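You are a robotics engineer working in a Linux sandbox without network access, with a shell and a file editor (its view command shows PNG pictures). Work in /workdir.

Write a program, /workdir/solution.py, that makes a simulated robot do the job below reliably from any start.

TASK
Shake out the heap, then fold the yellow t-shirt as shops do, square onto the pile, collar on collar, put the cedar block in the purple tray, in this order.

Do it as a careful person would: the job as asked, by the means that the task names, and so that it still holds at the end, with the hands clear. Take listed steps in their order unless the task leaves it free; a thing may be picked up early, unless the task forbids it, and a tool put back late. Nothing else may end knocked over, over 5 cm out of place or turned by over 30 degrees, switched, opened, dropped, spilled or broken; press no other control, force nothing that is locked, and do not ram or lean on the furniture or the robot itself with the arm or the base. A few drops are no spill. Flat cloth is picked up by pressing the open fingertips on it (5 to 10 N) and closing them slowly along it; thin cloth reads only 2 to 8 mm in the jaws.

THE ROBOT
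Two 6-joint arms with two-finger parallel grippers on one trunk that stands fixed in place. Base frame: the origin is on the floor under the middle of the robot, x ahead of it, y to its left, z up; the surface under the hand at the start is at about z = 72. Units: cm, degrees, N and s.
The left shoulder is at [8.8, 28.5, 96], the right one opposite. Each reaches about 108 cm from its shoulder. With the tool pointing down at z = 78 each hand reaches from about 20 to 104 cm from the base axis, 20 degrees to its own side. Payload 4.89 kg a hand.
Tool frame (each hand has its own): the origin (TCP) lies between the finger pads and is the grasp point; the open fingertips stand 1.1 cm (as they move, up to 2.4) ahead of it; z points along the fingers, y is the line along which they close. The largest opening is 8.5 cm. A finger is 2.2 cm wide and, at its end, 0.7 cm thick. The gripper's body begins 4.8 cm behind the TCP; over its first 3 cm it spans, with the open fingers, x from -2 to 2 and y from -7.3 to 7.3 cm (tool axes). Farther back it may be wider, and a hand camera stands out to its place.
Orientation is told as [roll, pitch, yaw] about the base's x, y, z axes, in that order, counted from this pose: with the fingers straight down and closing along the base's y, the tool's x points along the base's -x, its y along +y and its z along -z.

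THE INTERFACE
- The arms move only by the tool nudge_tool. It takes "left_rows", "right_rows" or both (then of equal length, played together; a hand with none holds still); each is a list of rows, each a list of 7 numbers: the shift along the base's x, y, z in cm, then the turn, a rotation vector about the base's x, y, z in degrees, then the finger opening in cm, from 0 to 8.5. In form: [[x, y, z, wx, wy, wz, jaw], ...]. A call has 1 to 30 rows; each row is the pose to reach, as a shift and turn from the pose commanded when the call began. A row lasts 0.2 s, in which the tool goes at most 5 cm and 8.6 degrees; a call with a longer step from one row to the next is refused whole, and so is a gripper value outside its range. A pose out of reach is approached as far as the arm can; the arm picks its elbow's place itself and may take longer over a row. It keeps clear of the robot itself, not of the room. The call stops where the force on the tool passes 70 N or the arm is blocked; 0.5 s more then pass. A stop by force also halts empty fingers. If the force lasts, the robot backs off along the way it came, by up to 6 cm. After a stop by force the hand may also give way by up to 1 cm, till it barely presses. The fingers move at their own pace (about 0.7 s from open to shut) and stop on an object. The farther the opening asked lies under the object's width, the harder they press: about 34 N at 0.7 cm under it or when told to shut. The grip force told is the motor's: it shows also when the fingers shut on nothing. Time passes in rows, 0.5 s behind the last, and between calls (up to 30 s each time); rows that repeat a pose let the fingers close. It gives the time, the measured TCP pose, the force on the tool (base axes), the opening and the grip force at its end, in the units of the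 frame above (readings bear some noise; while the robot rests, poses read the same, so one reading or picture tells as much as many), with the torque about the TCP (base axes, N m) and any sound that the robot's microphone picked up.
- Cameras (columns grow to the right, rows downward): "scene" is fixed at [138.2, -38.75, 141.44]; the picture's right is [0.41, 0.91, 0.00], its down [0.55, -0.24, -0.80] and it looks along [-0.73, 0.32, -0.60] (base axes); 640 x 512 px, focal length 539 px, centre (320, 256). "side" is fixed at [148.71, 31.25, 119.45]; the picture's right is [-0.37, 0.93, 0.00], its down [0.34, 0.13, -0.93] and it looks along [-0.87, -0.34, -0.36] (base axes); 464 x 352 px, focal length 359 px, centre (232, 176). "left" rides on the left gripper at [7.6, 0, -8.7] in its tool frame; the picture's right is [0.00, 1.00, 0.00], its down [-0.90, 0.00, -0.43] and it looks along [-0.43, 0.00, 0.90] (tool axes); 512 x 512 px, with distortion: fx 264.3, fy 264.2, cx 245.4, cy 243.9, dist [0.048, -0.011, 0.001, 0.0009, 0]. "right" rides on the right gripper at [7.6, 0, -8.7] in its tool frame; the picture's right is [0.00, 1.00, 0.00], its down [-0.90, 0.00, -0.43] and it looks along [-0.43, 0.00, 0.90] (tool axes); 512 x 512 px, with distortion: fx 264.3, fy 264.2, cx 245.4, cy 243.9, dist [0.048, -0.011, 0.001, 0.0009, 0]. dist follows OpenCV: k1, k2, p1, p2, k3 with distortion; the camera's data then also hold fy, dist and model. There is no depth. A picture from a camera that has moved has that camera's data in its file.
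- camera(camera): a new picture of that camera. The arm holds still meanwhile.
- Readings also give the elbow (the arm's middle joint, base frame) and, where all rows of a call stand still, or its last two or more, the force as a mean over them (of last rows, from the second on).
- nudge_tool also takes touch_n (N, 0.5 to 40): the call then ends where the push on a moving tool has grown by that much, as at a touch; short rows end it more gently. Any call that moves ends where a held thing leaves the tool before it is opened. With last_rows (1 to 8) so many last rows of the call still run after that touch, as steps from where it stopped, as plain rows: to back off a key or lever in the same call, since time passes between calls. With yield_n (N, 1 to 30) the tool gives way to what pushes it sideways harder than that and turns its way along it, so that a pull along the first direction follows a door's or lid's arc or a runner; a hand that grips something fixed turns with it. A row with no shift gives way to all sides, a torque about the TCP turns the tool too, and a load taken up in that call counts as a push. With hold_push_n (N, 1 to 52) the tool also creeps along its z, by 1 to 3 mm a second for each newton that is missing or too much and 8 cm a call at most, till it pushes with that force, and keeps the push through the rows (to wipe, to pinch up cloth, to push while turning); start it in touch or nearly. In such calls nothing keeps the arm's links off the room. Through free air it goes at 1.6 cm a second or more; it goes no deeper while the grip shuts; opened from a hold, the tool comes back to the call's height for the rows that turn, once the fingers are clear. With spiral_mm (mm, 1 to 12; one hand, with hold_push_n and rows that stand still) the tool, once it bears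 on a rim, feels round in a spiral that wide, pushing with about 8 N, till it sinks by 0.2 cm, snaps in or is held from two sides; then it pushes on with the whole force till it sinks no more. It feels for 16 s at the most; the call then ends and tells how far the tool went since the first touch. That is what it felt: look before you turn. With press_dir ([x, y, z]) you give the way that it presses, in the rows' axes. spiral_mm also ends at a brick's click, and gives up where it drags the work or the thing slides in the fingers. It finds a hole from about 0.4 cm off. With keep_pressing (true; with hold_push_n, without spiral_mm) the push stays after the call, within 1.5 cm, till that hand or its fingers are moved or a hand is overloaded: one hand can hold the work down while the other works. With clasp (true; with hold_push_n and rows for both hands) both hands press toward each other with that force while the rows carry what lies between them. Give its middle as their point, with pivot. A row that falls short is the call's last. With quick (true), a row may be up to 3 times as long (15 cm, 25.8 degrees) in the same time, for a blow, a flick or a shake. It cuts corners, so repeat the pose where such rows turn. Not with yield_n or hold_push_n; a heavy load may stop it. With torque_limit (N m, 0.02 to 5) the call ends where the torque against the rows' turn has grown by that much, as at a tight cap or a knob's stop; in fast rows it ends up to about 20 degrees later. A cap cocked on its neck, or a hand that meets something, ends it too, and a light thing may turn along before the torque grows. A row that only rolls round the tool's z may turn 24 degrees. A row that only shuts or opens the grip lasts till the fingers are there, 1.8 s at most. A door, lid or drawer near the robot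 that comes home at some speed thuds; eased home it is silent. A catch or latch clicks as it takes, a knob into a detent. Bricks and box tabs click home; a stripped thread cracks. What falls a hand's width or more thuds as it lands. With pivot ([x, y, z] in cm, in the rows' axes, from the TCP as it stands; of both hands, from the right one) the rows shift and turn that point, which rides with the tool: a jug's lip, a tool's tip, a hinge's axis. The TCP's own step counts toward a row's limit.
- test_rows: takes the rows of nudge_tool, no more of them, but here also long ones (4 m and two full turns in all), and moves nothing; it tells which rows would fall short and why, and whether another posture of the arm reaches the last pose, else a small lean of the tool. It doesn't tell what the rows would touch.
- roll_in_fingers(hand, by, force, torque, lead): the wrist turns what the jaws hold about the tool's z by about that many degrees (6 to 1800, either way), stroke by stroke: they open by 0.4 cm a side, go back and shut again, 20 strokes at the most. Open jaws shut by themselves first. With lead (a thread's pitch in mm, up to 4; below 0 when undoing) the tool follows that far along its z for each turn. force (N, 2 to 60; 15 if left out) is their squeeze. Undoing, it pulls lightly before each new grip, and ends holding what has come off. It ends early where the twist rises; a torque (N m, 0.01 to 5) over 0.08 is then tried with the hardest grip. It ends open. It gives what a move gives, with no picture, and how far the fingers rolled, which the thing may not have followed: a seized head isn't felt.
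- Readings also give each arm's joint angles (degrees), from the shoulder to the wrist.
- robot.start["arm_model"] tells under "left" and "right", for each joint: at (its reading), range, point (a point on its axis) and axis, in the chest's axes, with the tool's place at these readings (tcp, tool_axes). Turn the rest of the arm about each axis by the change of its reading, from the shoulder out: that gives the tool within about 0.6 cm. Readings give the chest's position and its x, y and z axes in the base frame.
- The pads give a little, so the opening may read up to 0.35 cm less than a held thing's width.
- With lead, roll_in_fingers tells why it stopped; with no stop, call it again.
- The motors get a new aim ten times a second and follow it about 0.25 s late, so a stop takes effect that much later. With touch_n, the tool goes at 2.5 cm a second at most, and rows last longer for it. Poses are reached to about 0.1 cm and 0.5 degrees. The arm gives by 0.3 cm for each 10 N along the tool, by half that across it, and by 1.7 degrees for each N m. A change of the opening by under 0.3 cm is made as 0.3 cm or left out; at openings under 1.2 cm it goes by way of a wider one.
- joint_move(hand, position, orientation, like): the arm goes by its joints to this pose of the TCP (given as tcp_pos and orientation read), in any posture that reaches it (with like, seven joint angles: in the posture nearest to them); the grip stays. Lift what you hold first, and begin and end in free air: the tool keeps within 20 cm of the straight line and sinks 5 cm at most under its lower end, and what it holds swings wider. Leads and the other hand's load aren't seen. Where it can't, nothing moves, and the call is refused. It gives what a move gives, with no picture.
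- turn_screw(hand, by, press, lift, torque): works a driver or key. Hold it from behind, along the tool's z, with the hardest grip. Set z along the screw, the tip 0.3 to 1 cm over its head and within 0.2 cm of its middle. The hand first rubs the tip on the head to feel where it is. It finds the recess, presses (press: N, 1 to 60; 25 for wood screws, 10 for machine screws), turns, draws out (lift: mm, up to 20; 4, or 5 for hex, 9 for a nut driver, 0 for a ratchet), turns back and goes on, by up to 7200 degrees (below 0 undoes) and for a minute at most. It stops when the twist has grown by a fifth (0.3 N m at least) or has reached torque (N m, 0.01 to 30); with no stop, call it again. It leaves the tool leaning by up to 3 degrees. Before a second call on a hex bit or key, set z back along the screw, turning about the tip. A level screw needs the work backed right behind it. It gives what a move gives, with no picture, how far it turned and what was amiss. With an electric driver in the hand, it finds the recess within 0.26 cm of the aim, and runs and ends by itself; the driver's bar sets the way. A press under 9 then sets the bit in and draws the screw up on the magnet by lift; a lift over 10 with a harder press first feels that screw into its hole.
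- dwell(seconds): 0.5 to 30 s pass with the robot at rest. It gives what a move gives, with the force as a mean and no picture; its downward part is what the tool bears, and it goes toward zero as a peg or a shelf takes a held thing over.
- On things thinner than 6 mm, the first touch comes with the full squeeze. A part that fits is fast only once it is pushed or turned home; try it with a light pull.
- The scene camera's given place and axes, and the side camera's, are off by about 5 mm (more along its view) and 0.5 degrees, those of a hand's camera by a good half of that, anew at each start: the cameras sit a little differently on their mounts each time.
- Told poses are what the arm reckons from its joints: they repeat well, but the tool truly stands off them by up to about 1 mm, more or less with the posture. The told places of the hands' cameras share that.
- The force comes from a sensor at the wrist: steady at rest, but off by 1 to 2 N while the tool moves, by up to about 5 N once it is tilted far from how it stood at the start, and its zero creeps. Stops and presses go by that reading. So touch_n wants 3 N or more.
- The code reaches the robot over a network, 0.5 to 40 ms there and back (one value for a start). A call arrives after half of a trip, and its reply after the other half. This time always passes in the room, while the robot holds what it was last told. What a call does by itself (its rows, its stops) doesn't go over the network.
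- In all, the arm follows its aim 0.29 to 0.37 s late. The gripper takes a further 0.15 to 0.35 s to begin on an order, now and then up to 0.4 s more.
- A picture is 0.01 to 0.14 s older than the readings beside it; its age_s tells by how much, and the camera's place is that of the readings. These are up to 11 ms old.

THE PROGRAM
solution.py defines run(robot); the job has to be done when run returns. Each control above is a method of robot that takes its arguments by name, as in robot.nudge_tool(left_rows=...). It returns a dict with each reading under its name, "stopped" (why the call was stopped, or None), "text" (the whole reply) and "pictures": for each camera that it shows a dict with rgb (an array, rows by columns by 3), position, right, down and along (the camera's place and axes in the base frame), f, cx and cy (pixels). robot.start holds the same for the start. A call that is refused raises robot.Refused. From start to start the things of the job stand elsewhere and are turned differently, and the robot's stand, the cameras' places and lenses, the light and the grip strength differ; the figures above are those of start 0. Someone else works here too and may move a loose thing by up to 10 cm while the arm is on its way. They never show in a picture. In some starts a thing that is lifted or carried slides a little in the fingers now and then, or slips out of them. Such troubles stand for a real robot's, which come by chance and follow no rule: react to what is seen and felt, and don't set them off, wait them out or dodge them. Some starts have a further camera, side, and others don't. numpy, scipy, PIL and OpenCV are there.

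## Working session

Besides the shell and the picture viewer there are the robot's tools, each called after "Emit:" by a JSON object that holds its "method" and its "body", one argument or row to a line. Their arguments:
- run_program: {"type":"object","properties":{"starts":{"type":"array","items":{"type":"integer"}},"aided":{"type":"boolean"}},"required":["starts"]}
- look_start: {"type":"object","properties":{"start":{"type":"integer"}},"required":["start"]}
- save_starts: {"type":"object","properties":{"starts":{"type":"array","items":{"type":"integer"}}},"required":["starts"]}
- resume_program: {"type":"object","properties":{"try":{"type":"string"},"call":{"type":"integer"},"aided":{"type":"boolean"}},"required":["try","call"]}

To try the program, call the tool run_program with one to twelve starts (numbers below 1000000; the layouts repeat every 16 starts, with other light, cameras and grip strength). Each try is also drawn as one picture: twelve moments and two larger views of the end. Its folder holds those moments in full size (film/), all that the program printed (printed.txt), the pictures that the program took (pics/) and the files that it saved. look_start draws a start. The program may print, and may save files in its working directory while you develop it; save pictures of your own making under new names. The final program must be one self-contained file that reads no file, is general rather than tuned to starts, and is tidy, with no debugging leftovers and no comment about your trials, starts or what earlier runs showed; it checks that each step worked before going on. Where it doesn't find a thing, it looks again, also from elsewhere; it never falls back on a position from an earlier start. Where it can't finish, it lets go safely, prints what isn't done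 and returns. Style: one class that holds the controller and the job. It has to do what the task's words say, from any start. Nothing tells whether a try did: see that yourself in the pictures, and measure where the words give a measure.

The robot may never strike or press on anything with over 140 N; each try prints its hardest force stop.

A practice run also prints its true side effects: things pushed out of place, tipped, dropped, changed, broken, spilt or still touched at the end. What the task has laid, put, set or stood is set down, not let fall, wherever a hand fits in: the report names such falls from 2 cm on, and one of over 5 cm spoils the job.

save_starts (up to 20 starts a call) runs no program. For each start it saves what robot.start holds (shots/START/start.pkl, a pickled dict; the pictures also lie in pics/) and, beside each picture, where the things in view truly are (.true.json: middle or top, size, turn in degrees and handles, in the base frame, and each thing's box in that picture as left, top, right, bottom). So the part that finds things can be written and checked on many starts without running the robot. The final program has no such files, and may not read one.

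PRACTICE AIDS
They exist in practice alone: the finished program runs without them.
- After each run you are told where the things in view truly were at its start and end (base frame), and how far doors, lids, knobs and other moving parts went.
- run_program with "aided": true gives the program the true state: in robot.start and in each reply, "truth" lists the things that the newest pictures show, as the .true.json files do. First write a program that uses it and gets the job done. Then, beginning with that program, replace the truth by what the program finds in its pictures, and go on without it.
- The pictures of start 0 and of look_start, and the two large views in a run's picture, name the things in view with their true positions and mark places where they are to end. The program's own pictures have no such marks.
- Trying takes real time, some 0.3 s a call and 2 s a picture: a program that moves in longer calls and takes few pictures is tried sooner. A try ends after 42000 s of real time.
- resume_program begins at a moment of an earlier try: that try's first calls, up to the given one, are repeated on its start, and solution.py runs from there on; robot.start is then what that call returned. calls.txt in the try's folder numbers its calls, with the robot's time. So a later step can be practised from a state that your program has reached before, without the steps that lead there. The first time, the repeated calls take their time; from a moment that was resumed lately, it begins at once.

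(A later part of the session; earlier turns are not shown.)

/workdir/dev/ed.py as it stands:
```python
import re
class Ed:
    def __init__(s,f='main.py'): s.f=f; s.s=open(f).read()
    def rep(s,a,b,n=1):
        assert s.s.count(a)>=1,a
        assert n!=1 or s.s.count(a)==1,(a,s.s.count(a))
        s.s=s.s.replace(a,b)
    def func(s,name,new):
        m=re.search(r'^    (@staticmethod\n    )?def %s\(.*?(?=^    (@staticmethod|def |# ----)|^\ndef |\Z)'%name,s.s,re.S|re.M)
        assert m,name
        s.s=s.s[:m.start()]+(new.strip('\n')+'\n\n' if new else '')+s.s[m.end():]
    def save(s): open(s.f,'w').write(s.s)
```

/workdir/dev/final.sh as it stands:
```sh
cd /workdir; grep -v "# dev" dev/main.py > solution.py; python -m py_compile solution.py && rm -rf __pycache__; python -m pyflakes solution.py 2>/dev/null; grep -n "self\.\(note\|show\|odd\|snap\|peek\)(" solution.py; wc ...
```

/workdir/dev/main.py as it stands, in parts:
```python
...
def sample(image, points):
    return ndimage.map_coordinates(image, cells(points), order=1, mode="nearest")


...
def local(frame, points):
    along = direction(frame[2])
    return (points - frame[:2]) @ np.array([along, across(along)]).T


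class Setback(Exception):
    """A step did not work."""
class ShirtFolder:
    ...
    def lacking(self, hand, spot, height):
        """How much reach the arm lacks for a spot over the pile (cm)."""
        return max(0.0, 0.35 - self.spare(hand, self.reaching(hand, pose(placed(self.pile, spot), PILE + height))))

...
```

```bash
cd /workdir; sed -n 840,1243p dev/main.py
```

```text
        wanted, turns = AHEAD * np.sign(direction(self.pile[2])[0]), itertools.cycle((0, 90, 0, -90))
        spot, drawn, before = GRID[self.shirt].mean(0), None, np.inf
        for attempt in range(ROUNDS):
            place = self.free_spot((46, 52), (65, 0))
            self.note('place', place, 'wanted', wanted)  # dev
            if self.on_pile() or np.linalg.norm(spot - place) > 22.0:
                (self.lift_off if self.on_pile() else self.fetch)(place)
                spot, drawn = place, None
            pictures = self.see_shirt(spot)
            spot = GRID[self.shirt].mean(0)
            if self.on_pile() or np.linalg.norm(spot - place) > 22.0:
                continue
            frame, ends = self.hem()
            if frame is None:
                ends = self.far_ends() if drawn is None else self.trailing_ends(direction(heading(drawn) + next(turns)))
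            else:
                frame, error, lack = self.lies_flat(frame)
                spread = error < 3.3
                front = spread and self.shows_front(pictures, frame, 0.4)
                in_place = spread and not front and direction(frame[2]) @ wanted < -0.97
                if in_place and error < 2.0 + 0.06 * attempt:
                    return frame
                if in_place or not spread and (lack < 1.5 or error > 0.7 * before):
                    frame, ends = None, self.sleeve_ends(frame)
                before = np.inf if spread else error
            if frame is None:
                options = [(1.0, place, wanted, False), (0.0, place, -wanted, False)]
                (spot, drawn), before = self.lay_out(ends, None, options, 36.0), np.inf
            else:
                options = self.crosswise(front) + (self.lengthwise(wanted, front) if spread else [])
                spot, drawn = self.lay_out(ends, -direction(frame[2]), options, LENGTH)
        raise Setback("the shirt would not lie flat")

    def crosswise(self, turn_over):
        """The options for laying the shirt crosswise, with more merit if it is turned over as asked.

        Turning it over takes more room between the arms, which a slant gives.
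        """
        options = []
        for side, (flip, slant) in itertools.product((1.0, -1.0), ((False, 0.0), (True, 0.0), (True, 13.0))):
            middle = self.free_spot((35 + 0.6 * slant, 47), (60.0, -side * (6.0 + 2.0 * flip)))
            merit = -8.0 * (flip != turn_over) - 0.1 * (middle[1] * side + slant)
            options.append((merit, middle, direction(side * (90 + slant)), flip))
        return options

    def lengthwise(self, wanted, turn_over):
        """The options for laying the shirt lengthwise: the last lay, or a way round if it has to be turned over."""
        middle = self.free_spot((46, 45), (65, 0))
        if not turn_over:
            return [(6.5, middle, wanted, False)]
        return [(2.0 * flip - 6.5, middle, way, flip) for way in (-wanted, wanted) for flip in (True, False)]

    def edge_at(self, frame, along, side):
        """How far out the shirt's edge lies on one side, at some distance from the hem."""
        points = local(frame, GRID[self.shirt])
        return np.max(side * points[np.abs(points[:, 0] - along) < 0.8, 1], initial=0.0)

    def fold_sides(self, frame):
        """Folds both sides in with their sleeves, to the pile's width. Gives the strip's frame."""
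        half, model = self.size[1] / 2 - 0.6, resampled(FLAT, 0.4)
        for side in (1.0, -1.0):
            model[:, 1] = side * np.minimum(side * model[:, 1], half)
            for _ in range(3):
                frame = self.through_collar(frame)
                ring = local(frame, outline(self.shirt)) * (1.0, side)
                cuff = ring[np.argmax(ring @ (0.6, 1.0))]
                out, takes = side * across(direction(frame[2])), []
                for along, slack, thick in ((ring[ring[:, 1] > half, 0].min() + 2.4, -1.0, 0.2),
                                            (cuff[0] - 0.8, 0.5, 0.3)):
                    far = self.edge_at(frame, along, side) - 2.5
                    spot, goal = placed(frame, [(along, side * far), (along, side * (2 * half - far + slack))])
                    takes.append((spot, thick, goal))
                    self.note('take', along, far)  # dev
                held = self.turn_over(takes, out, 1.2)
                self.see_shirt(placed(frame, (LENGTH / 2, 0.0)), 0.7)
                if held:
                    break
            frame = self.fit(model, frame)
            edges = np.array([self.edge_at(frame, along, side) for along in np.arange(2.5, LENGTH - 4.0, 1.5)])
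            self.note('side', frame, edges)  # dev
            if np.abs(edges - half).max() > 1.6:
                raise Setback("a side did not fold straight")
        return frame

    def end_at(self, frame, beside, end):
        """How far along the shirt's edge lies at one end, at some distance from its middle line."""
        points = local(frame, GRID[self.shirt])
        along = points[np.abs(points[:, 1] - beside) < 0.6, 0]
        if not len(along):
            raise Setback("the shirt has moved")
        return end * np.max(end * along)

    def fold_hem(self, frame):
        """Folds the hem up to the shoulders."""
        for _ in range(3):
            top = local(frame, GRID[self.shirt])[:, 0].max()
            takes = []
            for side in (1, -1):
                beside = side * (self.edge_at(frame, 3.0, side) - 1.6)
                spot = (self.end_at(frame, beside, -1) + 2.3, beside)
                goal = (top - 4.6, side * (self.edge_at(frame, top - 6.0, side) - 1.6))
                takes.append((placed(frame, spot), 0.4, placed(frame, goal)))
            held = self.turn_over(takes, -direction(frame[2]), 2.0, 0.6)
            self.see_shirt(placed(frame, (0.7 * LENGTH, 0.0)), 1.5)
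            if held:
                return
        raise Setback("the hem did not stay in the fingers")

    def package(self, toward):
        """The folded shirt's frame, headed near some direction, its length and width, and how far it bulges."""
        middle, axis, _, _ = rectangle(self.shirt)
        frame = np.append(middle, nearest(heading(axis), heading(toward), 90.0))
        points = local(frame, GRID[self.shirt])
        inner = points[np.abs(points[:, 0]) < 0.33 * np.ptp(points[:, 0])]
        frame[2] += np.degrees(np.arctan(np.polyfit(inner[:, 0], inner[:, 1], 1)[0]))
        points = local(frame, GRID[self.shirt])
        low, high = points.min(0), points.max(0)
        frame[:2] = placed(frame, (low + high) / 2)
        return frame, high - low, 1 - len(points) * CELL ** 2 / np.prod(high - low)

    def fold_grip(self, hand, frame, corner):
        """The spot and the pinch near a corner of the fold, leaning along it as the hand will have to over the pile.

        A leaning hand takes hold farther in, if it has the reach, so that its pads are on the cloth.
        """
        stops = [((self.size[0] / 2, corner[1]), self.size[0] - 4.0), ((-corner[0], corner[1]), 0.0)]
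        leans = [self.reaching(hand, pose(placed(self.pile, spot), PILE + up))[LEAN] for spot, up in stops]
        tilt = np.clip(np.mean(leans, 0) @ across(direction(frame[2])), -25.0, 25.0)
        slope = np.sin(np.radians(abs(tilt)))
        spot = corner - (0.0, np.sign(corner[1]) * max(0.0, 2.2 * slope - self.lacking(hand, *stops[0]) / 3))
        p, out = self.pinching(hand, placed(frame, spot), direction(frame[2]), 0.8, 5.0)
        p[LEAN] += tilt * across(out)
        return spot, (shifted(p, up=1.1 * slope), out)

    def lacking(self, hand, spot, height):
        """How much reach the arm lacks for a spot over the pile (cm)."""
        return max(0.0, 0.35 - self.spare(hand, self.reaching(hand, pose(placed(self.pile, spot), PILE + height))))

    def way_to_pile(self, frame, spots, grips, length, lean):
        """The hands' poses that hang the folded shirt up, set its collar on the pile's and lay it down in an arc.

        If the hand from the far side can't reach the collar's place, both set it down a little aside. If it can't
        reach the fold's, both let go early, and so they begin ahead by what they would still have drawn.
        """
        far, normal = "right" if self.pile[1] > 0 else "left", direction(frame[2])
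        hang, turn = length / 2 + spots[far][0], nearest(self.pile[2] - frame[2], 0.0)
        facing, side = direction(self.pile[2]) @ AHEAD, np.sign(spots[far][1])
        begin, end, skew = length / 2 - 0.7 + 0.3 * facing, -spots[far][0] - 1.0, 0.35 * (facing - 1) * side
        short = self.lacking(far, (begin, spots[far][1]), hang + 2.0) * unit(BASE[far][:2] - self.pile[:2])
        ahead = self.lacking(far, (end + 1.0, spots[far][1]), 2.4) * np.array([-0.45, 0.2 * side])
        self.note('short', short, ahead, 'spots', spots['left'], spots['right'], grips[far][0])  # dev
        ways = {}
        for hand, spot in spots.items():
            spot = spot + (0.0, 0.3 * np.sign(spot[1]))
            tilt = across(normal) * (grips[hand][0][LEAN] @ across(normal))
            first, last = placed(self.pile, ahead + [(begin, spot[1] + skew), (end, spot[1])]) + [short, short / 3]
            stops = [(placed(frame, spot - (back, 0.0)), height, 0.0, over)
                     for back, height, over in ((2.5, 7.0, 0.2), (10.0, 18.0, 0.4), (13.0, PILE + hang + 3.0, 0.5))]
            stops += [((stops[-1][0] + first) / 2, PILE + hang + 3.0, turn / 2, 0.5)]
            stops += [(first, PILE + hang + 2.0, turn, 0.5)]
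            for f in np.linspace(0.0, 1.0, 21):
                drawn = f + 1.6 * f * (1 - f) ** 3
                stops.append((first + drawn * (last - first), PILE + 1.6 + (1 - f) * (hang - 3.0), turn, 0.5 + f / 2))
            ways[hand] = [self.turned(hand, grips[hand], normal, *stop, lean, tilt) for stop in stops]
        reached = max(k for k, p in enumerate(ways[far]) if self.spare(far, p) > 0.25)
        self.note('open', reached, np.array([p[LEAN] for p in ways[far][5:reached + 1:4]]))  # dev
        return {hand: way[:reached + 1] for hand, way in ways.items()}

    def carry_to_pile(self):
        """Takes the folded shirt by its fold and lays it on the pile, front up. Tells whether it did."""
        frame, size, hollow = self.package(direction(self.pile[2]))
        self.note('package', frame, size, hollow)  # dev
        if np.abs(size - self.size).max() > 2.3 or hollow > 0.16:
            raise Setback("the folded shirt is not the pile's size")
        sides = {hand: SIDE[hand] * np.sign(direction(frame[2])[0]) for hand in HANDS}
        beside = {hand: side * (self.edge_at(frame, size[0] / 2 - 4.0, side) - 1.8) for hand, side in sides.items()}
        along, spots, grips = min(self.end_at(frame, at, 1) for at in beside.values()) - 2.9, {}, {}
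        for hand in HANDS:
            spots[hand], grips[hand] = self.fold_grip(hand, frame, np.array([along, beside[hand]]))
        plans = [self.easiest(grips, self.way_to_pile(frame, spots, grips, size[0], lean)) for lean in (35, 27, 18, 5)]
        self.note('margin', np.array([plan[0] for plan in plans]))  # dev
        _, grips, ways = max(plans, key=lambda plan: min(plan[0], 2.0))
        if self.pinch(grips, 9.0):
            self.move({hand: way[:3] for hand, way in ways.items()}, step=3.0)
            self.show('hung')  # dev
            self.peek()  # dev
            if self.holding(HANDS):
                self.move({hand: way[3:5] for hand, way in ways.items()}, step=3.0)
                self.show('over')  # dev
                self.peek()  # dev
                self.move({hand: way[5:] for hand, way in ways.items()}, step=2.2)
                self.show('laid')  # dev
                self.peek()  # dev
                self.release(jaw=2.5)
                return True
            self.move({hand: way[1::-1] + [shifted(grips[hand][0], up=1.0, jaw=0.0)] for hand, way in ways.items()})
        self.release(jaw=2.5)
        self.see_shirt(frame[:2], 1.5)
        return False

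    def see_pile(self, hand):
        """Takes the shirt's region on the pile from close above."""
        pictures = self.look_closely(hand, self.pile[:2], 46.0)
        found = regions(self.coloured(pictures, PILE + 1.2)["yellow"], 120.0)
        if not found:
            raise Setback("the shirt is not on the pile")
        self.shirt = found[0]
        self.snap(pictures, PILE + 1.2, self.pile[:2])  # dev
        self.peek()  # dev
        return pictures

    def tug(self, hand, frame):
        """Draws the shirt, as it lies, by the middle of its fold until it is in the middle of the pile."""
        spot = (self.end_at(frame, 0.0, -1) + 2.2, 0.0)
        grip, out = self.pinching(hand, placed(frame, spot), -direction(frame[2]), 0.0)
        if self.pinch({hand: (shifted(grip, up=PILE + 0.7), out)}, 5.0):
            raised = shifted(self.aim[hand], up=0.7)
            raised[LEAN] += 15.0 * out
            drawn = shifted(raised, placed(self.pile, spot) - placed(frame, spot) + 0.3 * out)
            drawn[LEAN] += 15.0 * out
            self.move({hand: [self.reaching(hand, p) for p in (raised, drawn)]}, step=0.8)
            self.show('tugged')  # dev
            self.peek()  # dev
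        self.release([hand], 2.5)

    def sticking_out(self, frame, size):
        """How far anything stands out from the folded shirt's sides or its fold (cm)."""
        edges = [[self.edge_at(frame, along, side) for along in np.arange(1 - size[0] / 2, size[0] / 2 - 2, 0.5)]
                 for side in (1, -1)]
        edges += [[-self.end_at(frame, beside, -1) for beside in np.arange(1 - size[1] / 2, size[1] / 2 - 1, 0.5)]]
        return max(max(edge) - np.percentile(edge, 25) for edge in edges)

    def square_up(self):
        """Makes sure that the shirt lies on the pile with its size and edges, and shows its collar.

        The first results have to keep within the limits by more than the cameras may be off.
        """
        hand = "left" if self.pile[1] > 0 else "right"
        self.results += 1
        limit = min(1.8 + 0.2 * self.results, 2.4)
        for tugs in range(3):
            pictures = self.see_pile(hand)
            frame, size, hollow = self.package(direction(self.pile[2]))
            ring = local(self.pile, outline(self.shirt))
            edges = np.array([ring.max(0), -ring.min(0)]) - self.size / 2
            self.note('on pile', local(self.pile, frame[:2]), nearest(frame[2] - self.pile[2], 0.0), size, hollow, edges, self.sticking_out(frame, size))  # dev
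            if np.abs([*edges, size - self.size]).max() < limit and abs(nearest(frame[2] - self.pile[2], 0.0)) < 6.0:
                break
            if tugs == 2 or not 0.6 < local(self.pile, frame[:2])[0] < 6.0:
                raise Setback("the shirt does not lie square on the pile")
            self.tug(hand, frame)
        if regions(self.coloured(pictures, PILE)["red"] & (np.abs(local(frame, GRID)).max(2) < 18.0), 45.0):
            raise Setback("the shirt does not cover the pile")
        if hollow > 0.16 or max(self.sticking_out(frame, size), size[1] - self.size[1]) > 1.5:
            raise Setback("the shirt on the pile is not neat")
        unfolded = np.append(placed(frame, (size[0] / 2 + 0.8 - LENGTH, 0.0)), frame[2])
        if not self.shows_front(pictures, unfolded, PILE + 1.6):
            raise Setback("the collar does not show in the middle")

    def fold_shirt(self):
        """Takes the shirt from wherever it lies to the top of the pile."""
        self.piled = False
        self.survey()
        if self.size is None:
            self.measure_pile()
        frame = self.fold_sides(self.shake_out())
        self.note('SIDES', frame)  # dev
        self.fold_hem(frame)
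        self.note('HEM')  # dev
        self.measure_pile()
        if not any(self.carry_to_pile() for _ in range(3)):
            raise Setback("the folded shirt did not stay in the fingers")
        self.piled = True
        self.square_up()

    def find(self, finder, spot, height, distance):
        """The middle and long axis of a small thing, from close above; None if it isn't near the spot."""
        if spot is None:
            return None
        hand = min(HANDS, key=lambda hand: np.linalg.norm(spot - BASE[hand][:2]))
        pictures = self.look_closely(hand, spot, distance)
        masks = self.coloured(pictures, height)
        self.snap(pictures, height, spot)  # dev
        for mask in finder(masks):
            middle, axis, length, width = rectangle(mask)
            self.note('found', middle, heading(axis), length, width)  # dev
            if np.linalg.norm(middle - spot) < 16.0 and masks["seen"][depth_in(~mask) < 0.8].all():
                return middle, axis
        return None

    def block_pose(self, hand, spot, axis, height, jaw):
        """The pose with the jaws along an axis."""
        return self.reaching(hand, pose(spot, height, nearest(heading(axis) - 90, 0.0, 180.0), jaw=jaw))

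    def lower(self, hand, goal):
        """Goes down until the hand or what it holds touches. Gives how far above the goal that was."""
        self.play(self.rows({hand: goal}, step=0.5), touch_n=4.0)
        return self.aim[hand][2] - goal[2]

    def finger_room(self, spot, axis, jaw, tray):
        """How far from the tray and the pile the open fingertips come down (cm)."""
        tips = spot + np.outer((1.0, -1.0), axis) * (jaw / 2 + 0.4)
        things = ((np.append(tray[0], heading(tray[1])), np.array(TRAY)), (self.pile, self.size))
        return min((np.abs(local(frame, tips)) - size / 2).max(1).min() for frame, size in things)

    def grip_block(self, hand, spot, axis, jaw):
        """Shuts the jaws on the block as low down as they get. Gives how far above its foot that was."""
        self.travel({hand: self.block_pose(hand, spot, axis, 5.5, jaw), OTHER[hand]: self.rest(OTHER[hand])}, APPROACH)
        above = self.lower(hand, self.block_pose(hand, spot, axis, 0.4, jaw))
        self.move({hand: [shifted(self.aim[hand], up=0.3 if above > 0.5 else -0.2, jaw=0.0)] * 6})
        self.show('gripped')  # dev
        return above

    def carry_block(self, hand, stops):
        """Carries the block through stops (middle, the jaws' axis, height) and lowers it. Gives where it touches."""
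        jaw = max(self.width(hand) - 1.0, 0.0)
        self.move({hand: [self.block_pose(hand, *stop, jaw) for stop in stops]}, step=3.5)
        self.show('carried')  # dev
        above = self.lower(hand, self.block_pose(hand, *stops[-1][:2], -0.2, jaw))
        if self.width(hand) < jaw + 0.3:
            raise Setback("the block slipped out of the fingers")
        return above

    def move_block(self, block, tray, other_way):
        """Takes the block, by its ends if the fingers have room, and sets it down in the tray or on the way to it.

        Tells whether the fingers got hold of it.
        """
        spot, grips = block[0], [(block[1], 8.0), (across(block[1]), 6.4)]
        rooms = [min(self.finger_room(spot, *grip, tray), most) for grip, most in zip(grips, (2.0, 1.5))]
        axis, jaw = grips[np.argmax(rooms) ^ other_way]
        near = "left" if tray[0][1] > 0 else "right"
        hand = near if spot[1] * SIDE[near] > -15.0 else OTHER[near]
        above = self.grip_block(hand, spot, axis, jaw)
        held = self.width(hand) > 1.5
        self.note('block', rooms, jaw, above, held)  # dev
        if held:
            height = 1.6 + above + 3.0 * (sample(self.room.astype(float), [spot])[0] < 0.5)
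            self.block = self.free_spot((24, 24), (62, 0))
            stops = [(spot, axis, height), (self.block, across(AHEAD), height)]
            if hand == near and above < 1.0:
                entry = tray[0] - 20.0 * tray[1] * np.sign(tray[1][1] * tray[0][1])
                way_in = [(entry, tray[1], height), ((3 * entry + tray[0]) / 4, tray[1], 4.8), (*tray, 4.8)]
                self.block = tray[0]
                if self.carry_block(hand, stops[:1] + way_in) > 2.4:
                    self.block = entry
                    self.carry_block(hand, way_in[::-1])
            else:
                self.carry_block(hand, stops)
            self.show('set')  # dev
        self.move({hand: [shifted(self.aim[hand], up=0.5, jaw=self.width(hand) + 1.7)] * 4})
        self.move({hand: self.reaching(hand, shifted(self.aim[hand], up=9.0))})
        return held

    def stow_block(self):
        """Puts the block in the tray, by way of the table's middle if one arm doesn't reach both."""
        misses = 0
        for _ in range(8):
            tray = self.find(self.trays, self.tray, 1.8, 40.0)
            block = self.find(self.blocks, self.block, 1.1, 34.0) or self.find(self.blocks, self.tray, 1.1, 34.0)
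            if not tray or not block:
                self.survey()
                continue
            self.tray, self.block = tray[0], block[0]
            if np.all(np.abs(local(np.append(tray[0], heading(tray[1])), block[0])) < (5.5, 2.0)):
                return
            misses = 0 if self.move_block(block, tray, misses % 2) else misses + 1
        raise Setback("the block would not go in the tray")

    def let_go(self):
        """Sets down whatever the hands hold and takes them clear."""
        held = {hand: self.reaching(hand, shifted(p, up=TABLE + 0.5 - p[2])) for hand, p in self.aim.items()
                if self.width(hand) > p[JAW] + 0.1}
        if held:
            self.play(self.rows(held, step=0.5), touch_n=4.0)
            self.release(held, 6.5)
        self.travel({hand: self.rest(hand) for hand in HANDS})

    def attempt(self, step, times):
        """Does a step, anew after a setback, so many times at most. Tells whether it worked."""
        for setbacks in range(times):
            try:
                if setbacks:
                    self.let_go()
                step()
                return True
            except (Setback, self.robot.Refused) as setback:
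                print("Setback:", setback)
                self.note('SETBACK', setback)  # dev
        return False

    def run(self):
        """Does the steps in their order. The block is put away only once the shirt is on the pile."""
        folded = self.attempt(self.fold_shirt, 6)
        stowed = (folded or self.piled) and self.attempt(self.stow_block, 10)
        clear = self.attempt(self.let_go, 3)
        for done, name in ((folded, "folding the shirt neatly onto the pile"),
                           (stowed, "putting the block in the tray"), (clear, "taking the hands clear")):
            if not done:
                print("Not done:", name)


def run(robot):
    ShirtFolder(robot).run()
```

```bash
cd /workdir; cat dev/t44.py; ls runs | tail -70; cat dev/judge.py
```

```text
import sys; sys.path.insert(0,'/workdir/dev')
from mock import *
from fin import *
PILES={0:(67.2,-40.5,181),2:(77.2,-40.5,181),5:(77.2,-35.5,181),9:(80.9,-40.5,180),1:(63.1,50.9,2),3:(54.7,60.6,1),4:(57.9,46.1,1),10:(77.8,35.5,1),11:(78,35.6,1.5),13:(57.8,55.5,1),15:(78.1,35.9,2)}
for a,c in ((6,2),(7,2),(12,2),(8,5),(14,10)): PILES[a]=PILES[c]
ims=[]
for run in sys.argv[1:]:
  for d in sorted(glob.glob(f'runs/{run}_start*'),key=lambda d:int(d.split('start')[1])):
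    k=int(d.split('start')[1]); r=Mock(k%16); b=ShirtFolder(r); T=np.array(PILES[k%16],float)
    fs=[f for f in sorted(glob.glob(d+'/pics/*.png')) if '000_' not in f]
    b.find_table([loadpic(f) for f in fs[:4]]); b.pile=T.copy()
    hand='left' if T[1]>0 else 'right'
    def at(f,dist):
        v=b.viewpoint(hand,T[:2],dist); c=tcp(v)+rotation(v).as_matrix()@TOOL_DOWN@[7.6,0,-8.7]
        return hand in f and np.linalg.norm(json.load(open(f[:-4]+'.json'))['position']-c)<1.6
    last=None
    for f in fs:
        if at(f,42.): last=f
        if at(f,46.) and last:
            b.look_closely=lambda *a:[loadpic(last)]; b.measure_pile(); last=None
            p=[loadpic(f)]; b.shirt=regions(b.coloured(p,PILE+1.2)['yellow'],120.)[0]
            frame,size,hollow=b.package(direction(b.pile[2])); ring=local(b.pile,outline(b.shirt)); edges=np.array([ring.max(0),-ring.min(0)])-b.size/2
            print('AB'[int(T[1]>0)],run,f'{k:5d} ({k%16:2d}) pile err',local(T,b.pile[:2]),f'{nearest(b.pile[2]-T[2],0):4.1f}',b.size,'off',local(b.pile,frame[:2]),f'yaw {nearest(frame[2]-b.pile[2],0):5.1f} size',size,'collar,fold',edges[:,0])
            if k==613: ims.append(crop(f,300))
if ims: save('dev/o.png',montage(ims,6))
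025_start306
025_start307
025_start309
025_start310
025_start311
025_start313
025_start316
025_start317
025_start329
026_start1601
026_start1603
026_start1605
026_start1609
026_start1612
026_start1614
026_start320
026_start322
026_start324
026_start328
026_start331
026_start335
027_start337
027_start338
027_start339
027_start340
027_start341
027_start343
027_start345
027_start346
027_start349
027_start361
027_start377
027_start393
028_start402
028_start409
028_start410
028_start419
028_start421
028_start425
028_start441
028_start457
028_start473
028_start489
028_start505
028_start521
029_start423
029_start428
029_start429
029_start431
029_start434
029_start435
029_start451
029_start467
029_start537
029_start553
029_start569
029_start585
030_start608
030_start609
030_start610
030_start611
030_start612
030_start613
030_start614
030_start617
030_start618
030_start619
030_start621
030_start623
031_start614
import sys; sys.path.insert(0,'/workdir/dev')
from mock import *
from fin import *
# judge.py RUN: measures the last close picture of the pile against the pile's true place and size
PILES={0:(67.2,-40.5,181),2:(77.2,-40.5,181),5:(77.2,-35.5,181),9:(80.9,-40.5,180),1:(63.1,50.9,2),3:(54.7,60.6,1),4:(57.9,46.1,1),10:(77.8,35.5,1),11:(78,35.6,1.5),13:(57.8,55.5,1),15:(78.1,35.9,2)}
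for a,c in ((6,2),(7,2),(12,2),(8,5),(14,10)): PILES[a]=PILES[c]
ims=[]
for d in sorted(glob.glob(f'runs/{sys.argv[1]}_start*'),key=lambda d:int(d.split('start')[1])):
    k=int(d.split('start')[1]); r=Mock(k%16); b=ShirtFolder(r)
    fs=[f for f in sorted(glob.glob(d+'/pics/*.png')) if '000_' not in f]
    b.find_table([loadpic(f) for f in fs[:4]]); b.pile=np.array(PILES[k%16],float); b.size=np.array([22.9,18.9])
    hand='left' if b.pile[1]>0 else 'right'; v=b.viewpoint(hand,b.pile[:2],46.); c=tcp(v)+rotation(v).as_matrix()@TOOL_DOWN@[7.6,0,-8.7]
    near=[f for f in fs if hand in f and np.linalg.norm(json.load(open(f[:-4]+'.json'))['position']-c)<1.8]
    if not near: print(k,'no picture'); continue
    p=[loadpic(near[-1])]; b.shirt=regions(b.coloured(p,PILE+1.2)['yellow'],120.)[0]
    frame,size,hollow=b.package(direction(b.pile[2])); ring=local(b.pile,outline(b.shirt)); edges=np.array([ring.max(0),-ring.min(0)])-b.size/2
    print(f'{k:5d} ({k%16:2d}) looks {len(near)} off',local(b.pile,frame[:2]),f'yaw {nearest(frame[2]-b.pile[2],0):5.1f} size',size-b.size,f'hollow {hollow:.2f} worst edge {np.abs(edges).max():.1f} sticks out {b.sticking_out(frame,size):.1f}')
    ims+=[crop(near[-1],300),cv2.resize(loadpic(fs[-1])['rgb'][:340,80:420],(300,300))]
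save('dev/o.png',montage(ims,6))
```

```bash
cd /workdir; cat dev/dev.py; cat dev/r5.py; cat dev/r8.py; cat dev/sum.sh; cat dev/t5.py
```

```text
import time
T0 = time.time()
np.set_printoptions(precision=1, suppress=True, linewidth=200)
def _note(self, *a):
    with open('log.txt', 'a') as f:
        print(f'[{time.time()-T0:5.0f} {self.state["clock"]:5.1f}]', *[np.round(x, 1).tolist() if isinstance(x, np.ndarray) else round(float(x), 2) if isinstance(x, (float, np.floating)) else x for x in a], file=f)
def _show(self, tag):
    self.note(' ', tag, *[x for h in HANDS for x in ('|', str(self.measured(h, self.aim[h])[:6]).replace('  ',' ').replace('  ',' '), 'F', self.force(h), 'T', (np.array(self.state[h+'_wrist_torque'])*100).round()[:2], 'w', self.width(h), 'j', round(self.state[h+'_joint angles'][6]), round(self.twist(h,self.aim[h])))])
def _odd(self):
    odd = [l for l in self.state['text'].split('\n') if not l.startswith(('clock', 'left_', 'right_', 'chest', 'left joints', 'right joints')) and 'as was asked' not in l and not l.startswith('stops so far')]
    if odd: self.note('    !', ' / '.join(odd)[:240])
def _snap(self, pictures, height, mid=None):
    self.n = getattr(self, 'n', 0) + 1
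    rgb, w = self.redrawn(pictures[0], height)
    for p in pictures[1:]:
        r2, w2 = self.redrawn(p, height); rgb = np.where((w2 > w)[..., None], r2, rgb); w = np.maximum(w, w2)
    im = np.clip(rgb - 4, 0, 255).astype(np.uint8); im[w == 0] //= 2
    edge = ndimage.binary_dilation(self.shirt, iterations=2) & ~ndimage.binary_dilation(self.shirt); im[edge] = (0, 0, 255)
    c = cells(GRID[self.shirt].mean(0) if mid is None else mid).astype(int); im = np.pad(im, ((120, 120), (120, 120), (0, 0)))
    im = np.ascontiguousarray(im[c[0]:c[0] + 240, c[1]:c[1] + 240][::-1, ::-1, ::-1])
    cv2.putText(im, f'{self.n} t{self.state["clock"]:.0f}', (2, 12), 0, .4, (255, 0, 0), 1)
    cv2.imwrite(f'snap_{self.n:02d}.png', im); self.note('snap', self.n, GRID[self.shirt].mean(0), int(self.shirt.sum() * CELL ** 2))
def _peek(self):
    self.robot.camera(camera='side' if 'side' in self.robot.start['pictures'] and self.robot.start['pictures']['side']['position'][0] > 100 else 'scene')
ShirtFolder.note, ShirtFolder.show, ShirtFolder.odd, ShirtFolder.snap, ShirtFolder.peek = _note, _show, _odd, _snap, _peek
ShirtFolder.doubt = lambda self, why: self.note('DOUBT', why)
def run(robot):
    import traceback, os
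    b = ShirtFolder(robot); n = int(os.getcwd().split('start')[-1])
    def once(name, after=True, skip=0):
        real, left = getattr(b, name), [skip]
        def wrapped(*a, **k):
            left[0] -= 1
            if left[0] != -1: return real(*a, **k)
            if after: real(*a, **k)
            raise Setback('injected at ' + name)
        setattr(b, name, wrapped)
    fault = {1: ('square_up',), 2: ('fold_hem',), 3: ('shake', True, 1)}.get(n // 1600)
    if fault: once(*fault); b.note('FAULT', fault)
    try: b.run()
    except Exception: b.note(traceback.format_exc())
    b.note('END')
def run(robot):
    import traceback, os
    global BULGE, FORE
    b = ShirtFolder(robot); n = int(os.getcwd().split('start')[-1])
    BULGE, FORE = 1.6, 0.45
    b.note('VARIANT', BULGE, FORE)
    real = b.square_up
    def lenient():
        try: real()
        except Setback as s: b.note('WOULD REDO', s)
    b.square_up = lenient
    try:
        b.run()
    except Exception: b.note(traceback.format_exc())
    b.note('END')
cd /workdir; for d in $(ls -d runs/$1_start* | sort -t t -k3 -n); do echo "== $d ($((${d##*start}%16)))"; grep -h "VARIANT\|package\|on pile\|SETBACK\|WOULD\|seen\|Error" $d/log.txt | cut -c14-200; grep -h "front" $d/log.txt | tail -1 | cut -c14-26; done
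from mock import *
for k in map(int,sys.argv[1:]):
    print(k); r,b=make(k); ShirtFolder.note=lambda s,*a:print('     ',*a) if a[0] in('plans','margin','short','open') and V else None
    V=len(sys.argv)<5
    L=b.free_spot((46, 52), (65, 0)); wanted = AHEAD * np.sign(direction(b.pile[2])[0]); print(L,b.pile)
    b.fetch(L); r.report('fetch'); b.look(L); r.report('look')
    b.shirt=poly((*L,100),[(-19,0),(0,-10),(19,0),(0,10)]); t=time.process_time()
    _,d=b.lay_out(b.far_ends(),None,[(1,L,wanted,False),(0,L,-wanted,False)],36.); r.report(f'sleeves {d}'); b.look(L)
    opt=b.crosswise
    for dd in (d,-d):
        b.look(L); b.shirt=poly((*(L-dd*10),heading(dd)),FLAT*(.6,1)); f,ends=b.hem()
        S,s=b.lay_out(ends,-direction(f[2]),opt(False),LENGTH); r.report(f'side {S} {s}')
        for front in (False,True):
            b.look(S); b.shirt=poly((*(S+s*19.4),heading(-s)),FLAT); f,ends=b.hem()
            P,e=b.lay_out(ends,-direction(f[2]),opt(front)+[(6.5,b.free_spot((46,45),(65,0)),wanted,False)]*(not front),LENGTH); r.report(f'  final {front} {P} {e}')
            if abs(e[0])<.5:
                b.look(P); b.shirt=poly((*(P+e*19.4),heading(-e)),FLAT); f,ends=b.hem()
                P,e=b.lay_out(ends,-direction(f[2]),opt(False)+[(6.5,b.free_spot((46,45),(65,0)),wanted,False)],LENGTH); r.report(f'    then {P} {e}')
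    L=b.free_spot((46,45),(65,0)); f=np.append(L+wanted*21.4,heading(-wanted)); b.look(L); b.shirt=poly(f,FLAT); r.report('look')
    A=resampled(FLAT,.3); A[:,1]=np.minimum(A[:,1],9.3); B=A.copy(); B[:,1]=np.maximum(B[:,1],-9.3); C=B.copy(); C[:,0]=np.maximum(C[:,0],20.4)
    q=[poly(f,A),poly(f,B),poly(f,C)]
    def see(spot,h): r.report('fold'); b.look(spot); b.shirt=q.pop(0)
    b.see_shirt=see
    f=b.fold_sides(f); b.fold_hem(f); b.carry_to_pile(); r.report('carry')
    print(time.process_time()-t)
```

```bash
cd /workdir; timeout 560 python dev/t44.py 028 029 030 2>&1 | sort -k1,1 -s | cut -c1-200
```

```text
A 028   402 ( 2) pile err [-0.3  0.5]  1.4 [22.7 18.7] off [ 0.2 -0.2] yaw  -3.7 size [22.9 18. ] collar,fold [-0.2  0.1]
A 028   409 ( 9) pile err [-0.1  0.3]  1.4 [22.7 18.7] off [ 0.9 -0.9] yaw  -3.0 size [24.4 18.3] collar,fold [ 1.4 -0.1]
A 028   421 ( 5) pile err [-0.2  0.6]  1.0 [22.8 18.8] off [ 0.3 -0.2] yaw  -1.8 size [22.8 18.3] collar,fold [ 0.1 -0.1]
A 028   425 ( 9) pile err [0.  0.3]  0.9 [22.9 19.2] off [ 0.4 -1.4] yaw  -2.5 size [24.2 19.1] collar,fold [0.7 0.2]
A 028   441 ( 9) pile err [0.  0.1]  0.6 [22.9 18.9] off [ 0.8 -1.3] yaw  -2.4 size [23.9 18.6] collar,fold [ 1.1 -0.3]
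A 028   457 ( 9) pile err [-0.3  0.4]  0.9 [22.9 19.1] off [ 0.3 -0.5] yaw  -2.2 size [24.1 18.7] collar,fold [0.6 0.4]
A 028   473 ( 9) pile err [0.2 0.5]  0.9 [22.7 18.7] off [ 0.1 -0.8] yaw   0.3 size [23.  18.1] collar,fold [0.1 0.1]
A 028   489 ( 9) pile err [-0.4 -0.3]  0.7 [23.2 19.4] off [-0.3 -0.6] yaw   1.4 size [23.3 17.9] collar,fold [-0.2  0.2]
A 028   505 ( 9) pile err [-0.2  0.1]  0.9 [22.4 18.4] off [-0.7 -0.2] yaw   4.4 size [22.5 17.5] collar,fold [-1.   0.2]
A 028   521 ( 9) pile err [0.  0.1]  0.5 [22.9 18.9] off [ 0.7 -0.9] yaw  -0.2 size [24.2 18.5] collar,fold [ 1.3 -0.1]
A 029   423 ( 7) pile err [-0.1  0.1]  1.6 [22.6 18.7] off [ 0.9 -0.4] yaw  -3.8 size [23.  18.6] collar,fold [ 0.6 -0.6]
A 029   428 (12) pile err [0.  0.5]  0.9 [22.9 18.9] off [ 1.  -0.3] yaw  -4.3 size [23.7 17.9] collar,fold [ 0.9 -0.5]
A 029   434 ( 2) pile err [-0.   0.5]  0.9 [23.2 19.2] off [ 0.6 -0. ] yaw  -3.5 size [24.2 20.2] collar,fold [0.6 0.1]
A 029   537 ( 9) pile err [-0.3  0.2]  0.9 [22.9 18.9] off [-1.2 -0.3] yaw   4.4 size [22.6 17.8] collar,fold [-1.1  1.5]
A 029   553 ( 9) pile err [ 0.  -0.1]  1.1 [22.9 18.9] off [ 0.8 -0.7] yaw  -5.0 size [24.4 18.2] collar,fold [1. 0.]
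A 029   569 ( 9) pile err [ 0.  -0.1]  0.7 [22.9 18.9] off [ 1.  -0.4] yaw  -2.3 size [23.1 18.3] collar,fold [ 0.6 -0.8]
A 029   585 ( 9) pile err [0.  0.4]  0.8 [22.9 18.9] off [ 1.1 -0.1] yaw   1.3 size [24.7 18.9] collar,fold [ 2.1 -0.3]
A 030   608 ( 0) pile err [-0.2 -0.2]  1.4 [23.4 19.4] off [-0.9 -0. ] yaw   1.9 size [23.3 18.9] collar,fold [-1.2  0.6]
A 030   610 ( 2) pile err [-0.5  0.1]  1.2 [23.6 19.4] off [-1.1  0.6] yaw  -1.2 size [22.4 19.1] collar,fold [-1.8  0.6]
A 030   613 ( 5) pile err [-0.7 -0.1]  1.4 [22.9 19.2] off [-1.5  0.1] yaw   0.8 size [22.2 18.4] collar,fold [-2.   1.1]
A 030   613 ( 5) pile err [-0.8 -1.4]  1.3 [22.9 19.1] off [-1.3  0.2] yaw   0.5 size [21.2 19.5] collar,fold [-2.2  0.4]
A 030   614 ( 6) pile err [-0.   0.4]  1.3 [22.9 19.2] off [0.5 0.5] yaw  -0.3 size [24.  19.4] collar,fold [0.9 0.1]
A 030   617 ( 9) pile err [-0.2  0.1]  0.3 [22.9 18.9] off [ 0.9 -0. ] yaw   2.0 size [23.6 19.6] collar,fold [ 1.4 -0.6]
B 028   410 (10) pile err [ 0.2 -0. ]  1.1 [22.4 18.9] off [ 0.6 -0.2] yaw  -1.6 size [22.3 19.2] collar,fold [ 0.7 -0.5]
B 028   419 ( 3) pile err [-0.3  0.2]  1.3 [22.8 19.2] off [-0.8 -0.9] yaw   2.4 size [23.8 20. ] collar,fold [-0.2  1.1]
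B 029   429 (13) pile err [-0.1  0. ]  1.1 [22.6 18.9] off [-0.1 -0.2] yaw   0.6 size [22.  18.2] collar,fold [-0.5 -0.2]
B 029   431 (15) pile err [-0.3  0.1]  1.4 [22.8 19.1] off [ 0.2 -0. ] yaw   2.8 size [23.8 19.8] collar,fold [0.6 0.2]
B 029   435 ( 3) pile err [0.  0.5]  1.9 [22.8 18.8] off [-1.  -1.3] yaw  -1.3 size [23.1 18.7] collar,fold [-1.   1.1]
B 029   451 ( 3) pile err [ 0.1 -0.5]  1.9 [22.6 18.8] off [-0.  -1.5] yaw   0.1 size [22.9 18.6] collar,fold [0.1 0.2]
B 029   467 ( 3) pile err [-0.4 -0.1]  1.5 [22.8 19. ] off [-0.6 -2. ] yaw  -3.9 size [22.2 18.8] collar,fold [-0.7  0.4]
B 030   609 ( 1) pile err [-0.1 -0.2]  1.1 [22.8 19.1] off [ 0.3 -0.2] yaw  -0.8 size [22.5 18.8] collar,fold [-0.  -0.6]
B 030   611 ( 3) pile err [-0.3 -0.3]  1.9 [23.  19.2] off [-0.2 -1.2] yaw  -1.8 size [23.4 19.3] collar,fold [-0.2  0.3]
B 030   612 ( 4) pile err [-0.2  0.1]  1.9 [22.8 19.1] off [-0.1 -0.4] yaw   0.7 size [22.7 18.3] collar,fold [-0.2  0. ]
B 030   618 (10) pile err [-0.3  0.2]  1.4 [22.8 19.1] off [-0.   0.1] yaw  -0.3 size [22.7 18.4] collar,fold [-0.2 -0. ]
B 030   619 (11) pile err [-0.2  0.1]  0.4 [22.8 19. ] off [0.1 0.3] yaw   2.5 size [22.5 19.3] collar,fold [-0.2 -0.3]
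B 030   621 (13) pile err [-0.1  0.2]  1.7 [22.8 19.2] off [0.2 0.2] yaw   1.4 size [22.5 19.8] collar,fold [-0.  -0.3]
B 030   623 (15) pile err [ 0.1 -0.3]  0.3 [23.1 19.3] off [0.2 0.5] yaw   1.9 size [23.2 20.2] collar,fold [ 0.3 -0.2]
```

```bash
cd /workdir/dev; cat > e54.py <<'EOF'
from ed import Ed
e=Ed()
e.rep("begin, end, skew = length / 2 - 0.7 + 0.3 * facing, -spots[far][0] - 1.0, 0.35 * (facing - 1) * side",
      "begin, end, skew = length / 2 - 0.4, -spots[far][0] - 1.0, 0.35 * (facing - 1) * side")
e.rep("        self.piled, self.results = False, 0\n", "        self.piled, self.results, self.allowance = False, 0, np.zeros(2)\n")
e.rep("        ahead = self.lacking(far, (end + 1.0, spots[far][1]), 2.4) * np.array([-0.45, 0.2 * side])\n",
      "        ahead = self.allowance + self.lacking(far, (end + 1.0, spots[far][1]), 2.4) * np.array([-0.45, 0.2 * side])\n")
e.rep("""                raise Setback("the shirt does not lie square on the pile")
""","""                self.allowance -= np.clip(0.6 * local(self.pile, frame[:2]), -1.0, 1.0)
                raise Setback("the shirt does not lie square on the pile")
""")
e.rep("""        The first results have to keep within the limits by more than the cameras may be off.
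""","""        The first results have to keep within the limits by more than the cameras may be off. After a miss,
        the next lay allows for it.
""")
e.rep("height = 1.6 + above + 3.0 * (sample(self.room.astype(float), [spot])[0] < 0.5)",
      "height = above + (3.0 if sample(self.room.astype(float), [spot])[0] > 0.5 else 4.6)")
e.save()
EOF
python e54.py; awk 'length>120 && !/# dev/' main.py; timeout 550 python t5.py 210 211 217 221 213 | grep "carry\|<<<\|Error"
```

```text
   carry        t313.1 gap   3.4 spare   0.5 twist  110 
   carry        t314.9 gap   2.1 spare   0.6 twist  114 
   carry        t312.1 gap   7.0 spare   0.3 twist  110 
   carry        t315.1 gap   2.7 spare   0.6 twist  113 
   carry        t311.9 gap   7.0 spare   0.6 twist  107 
```

```bash
cd /workdir; sh dev/final.sh; cp dev/main.py dev/main_032.py
```

```text
1201 solution.py
```

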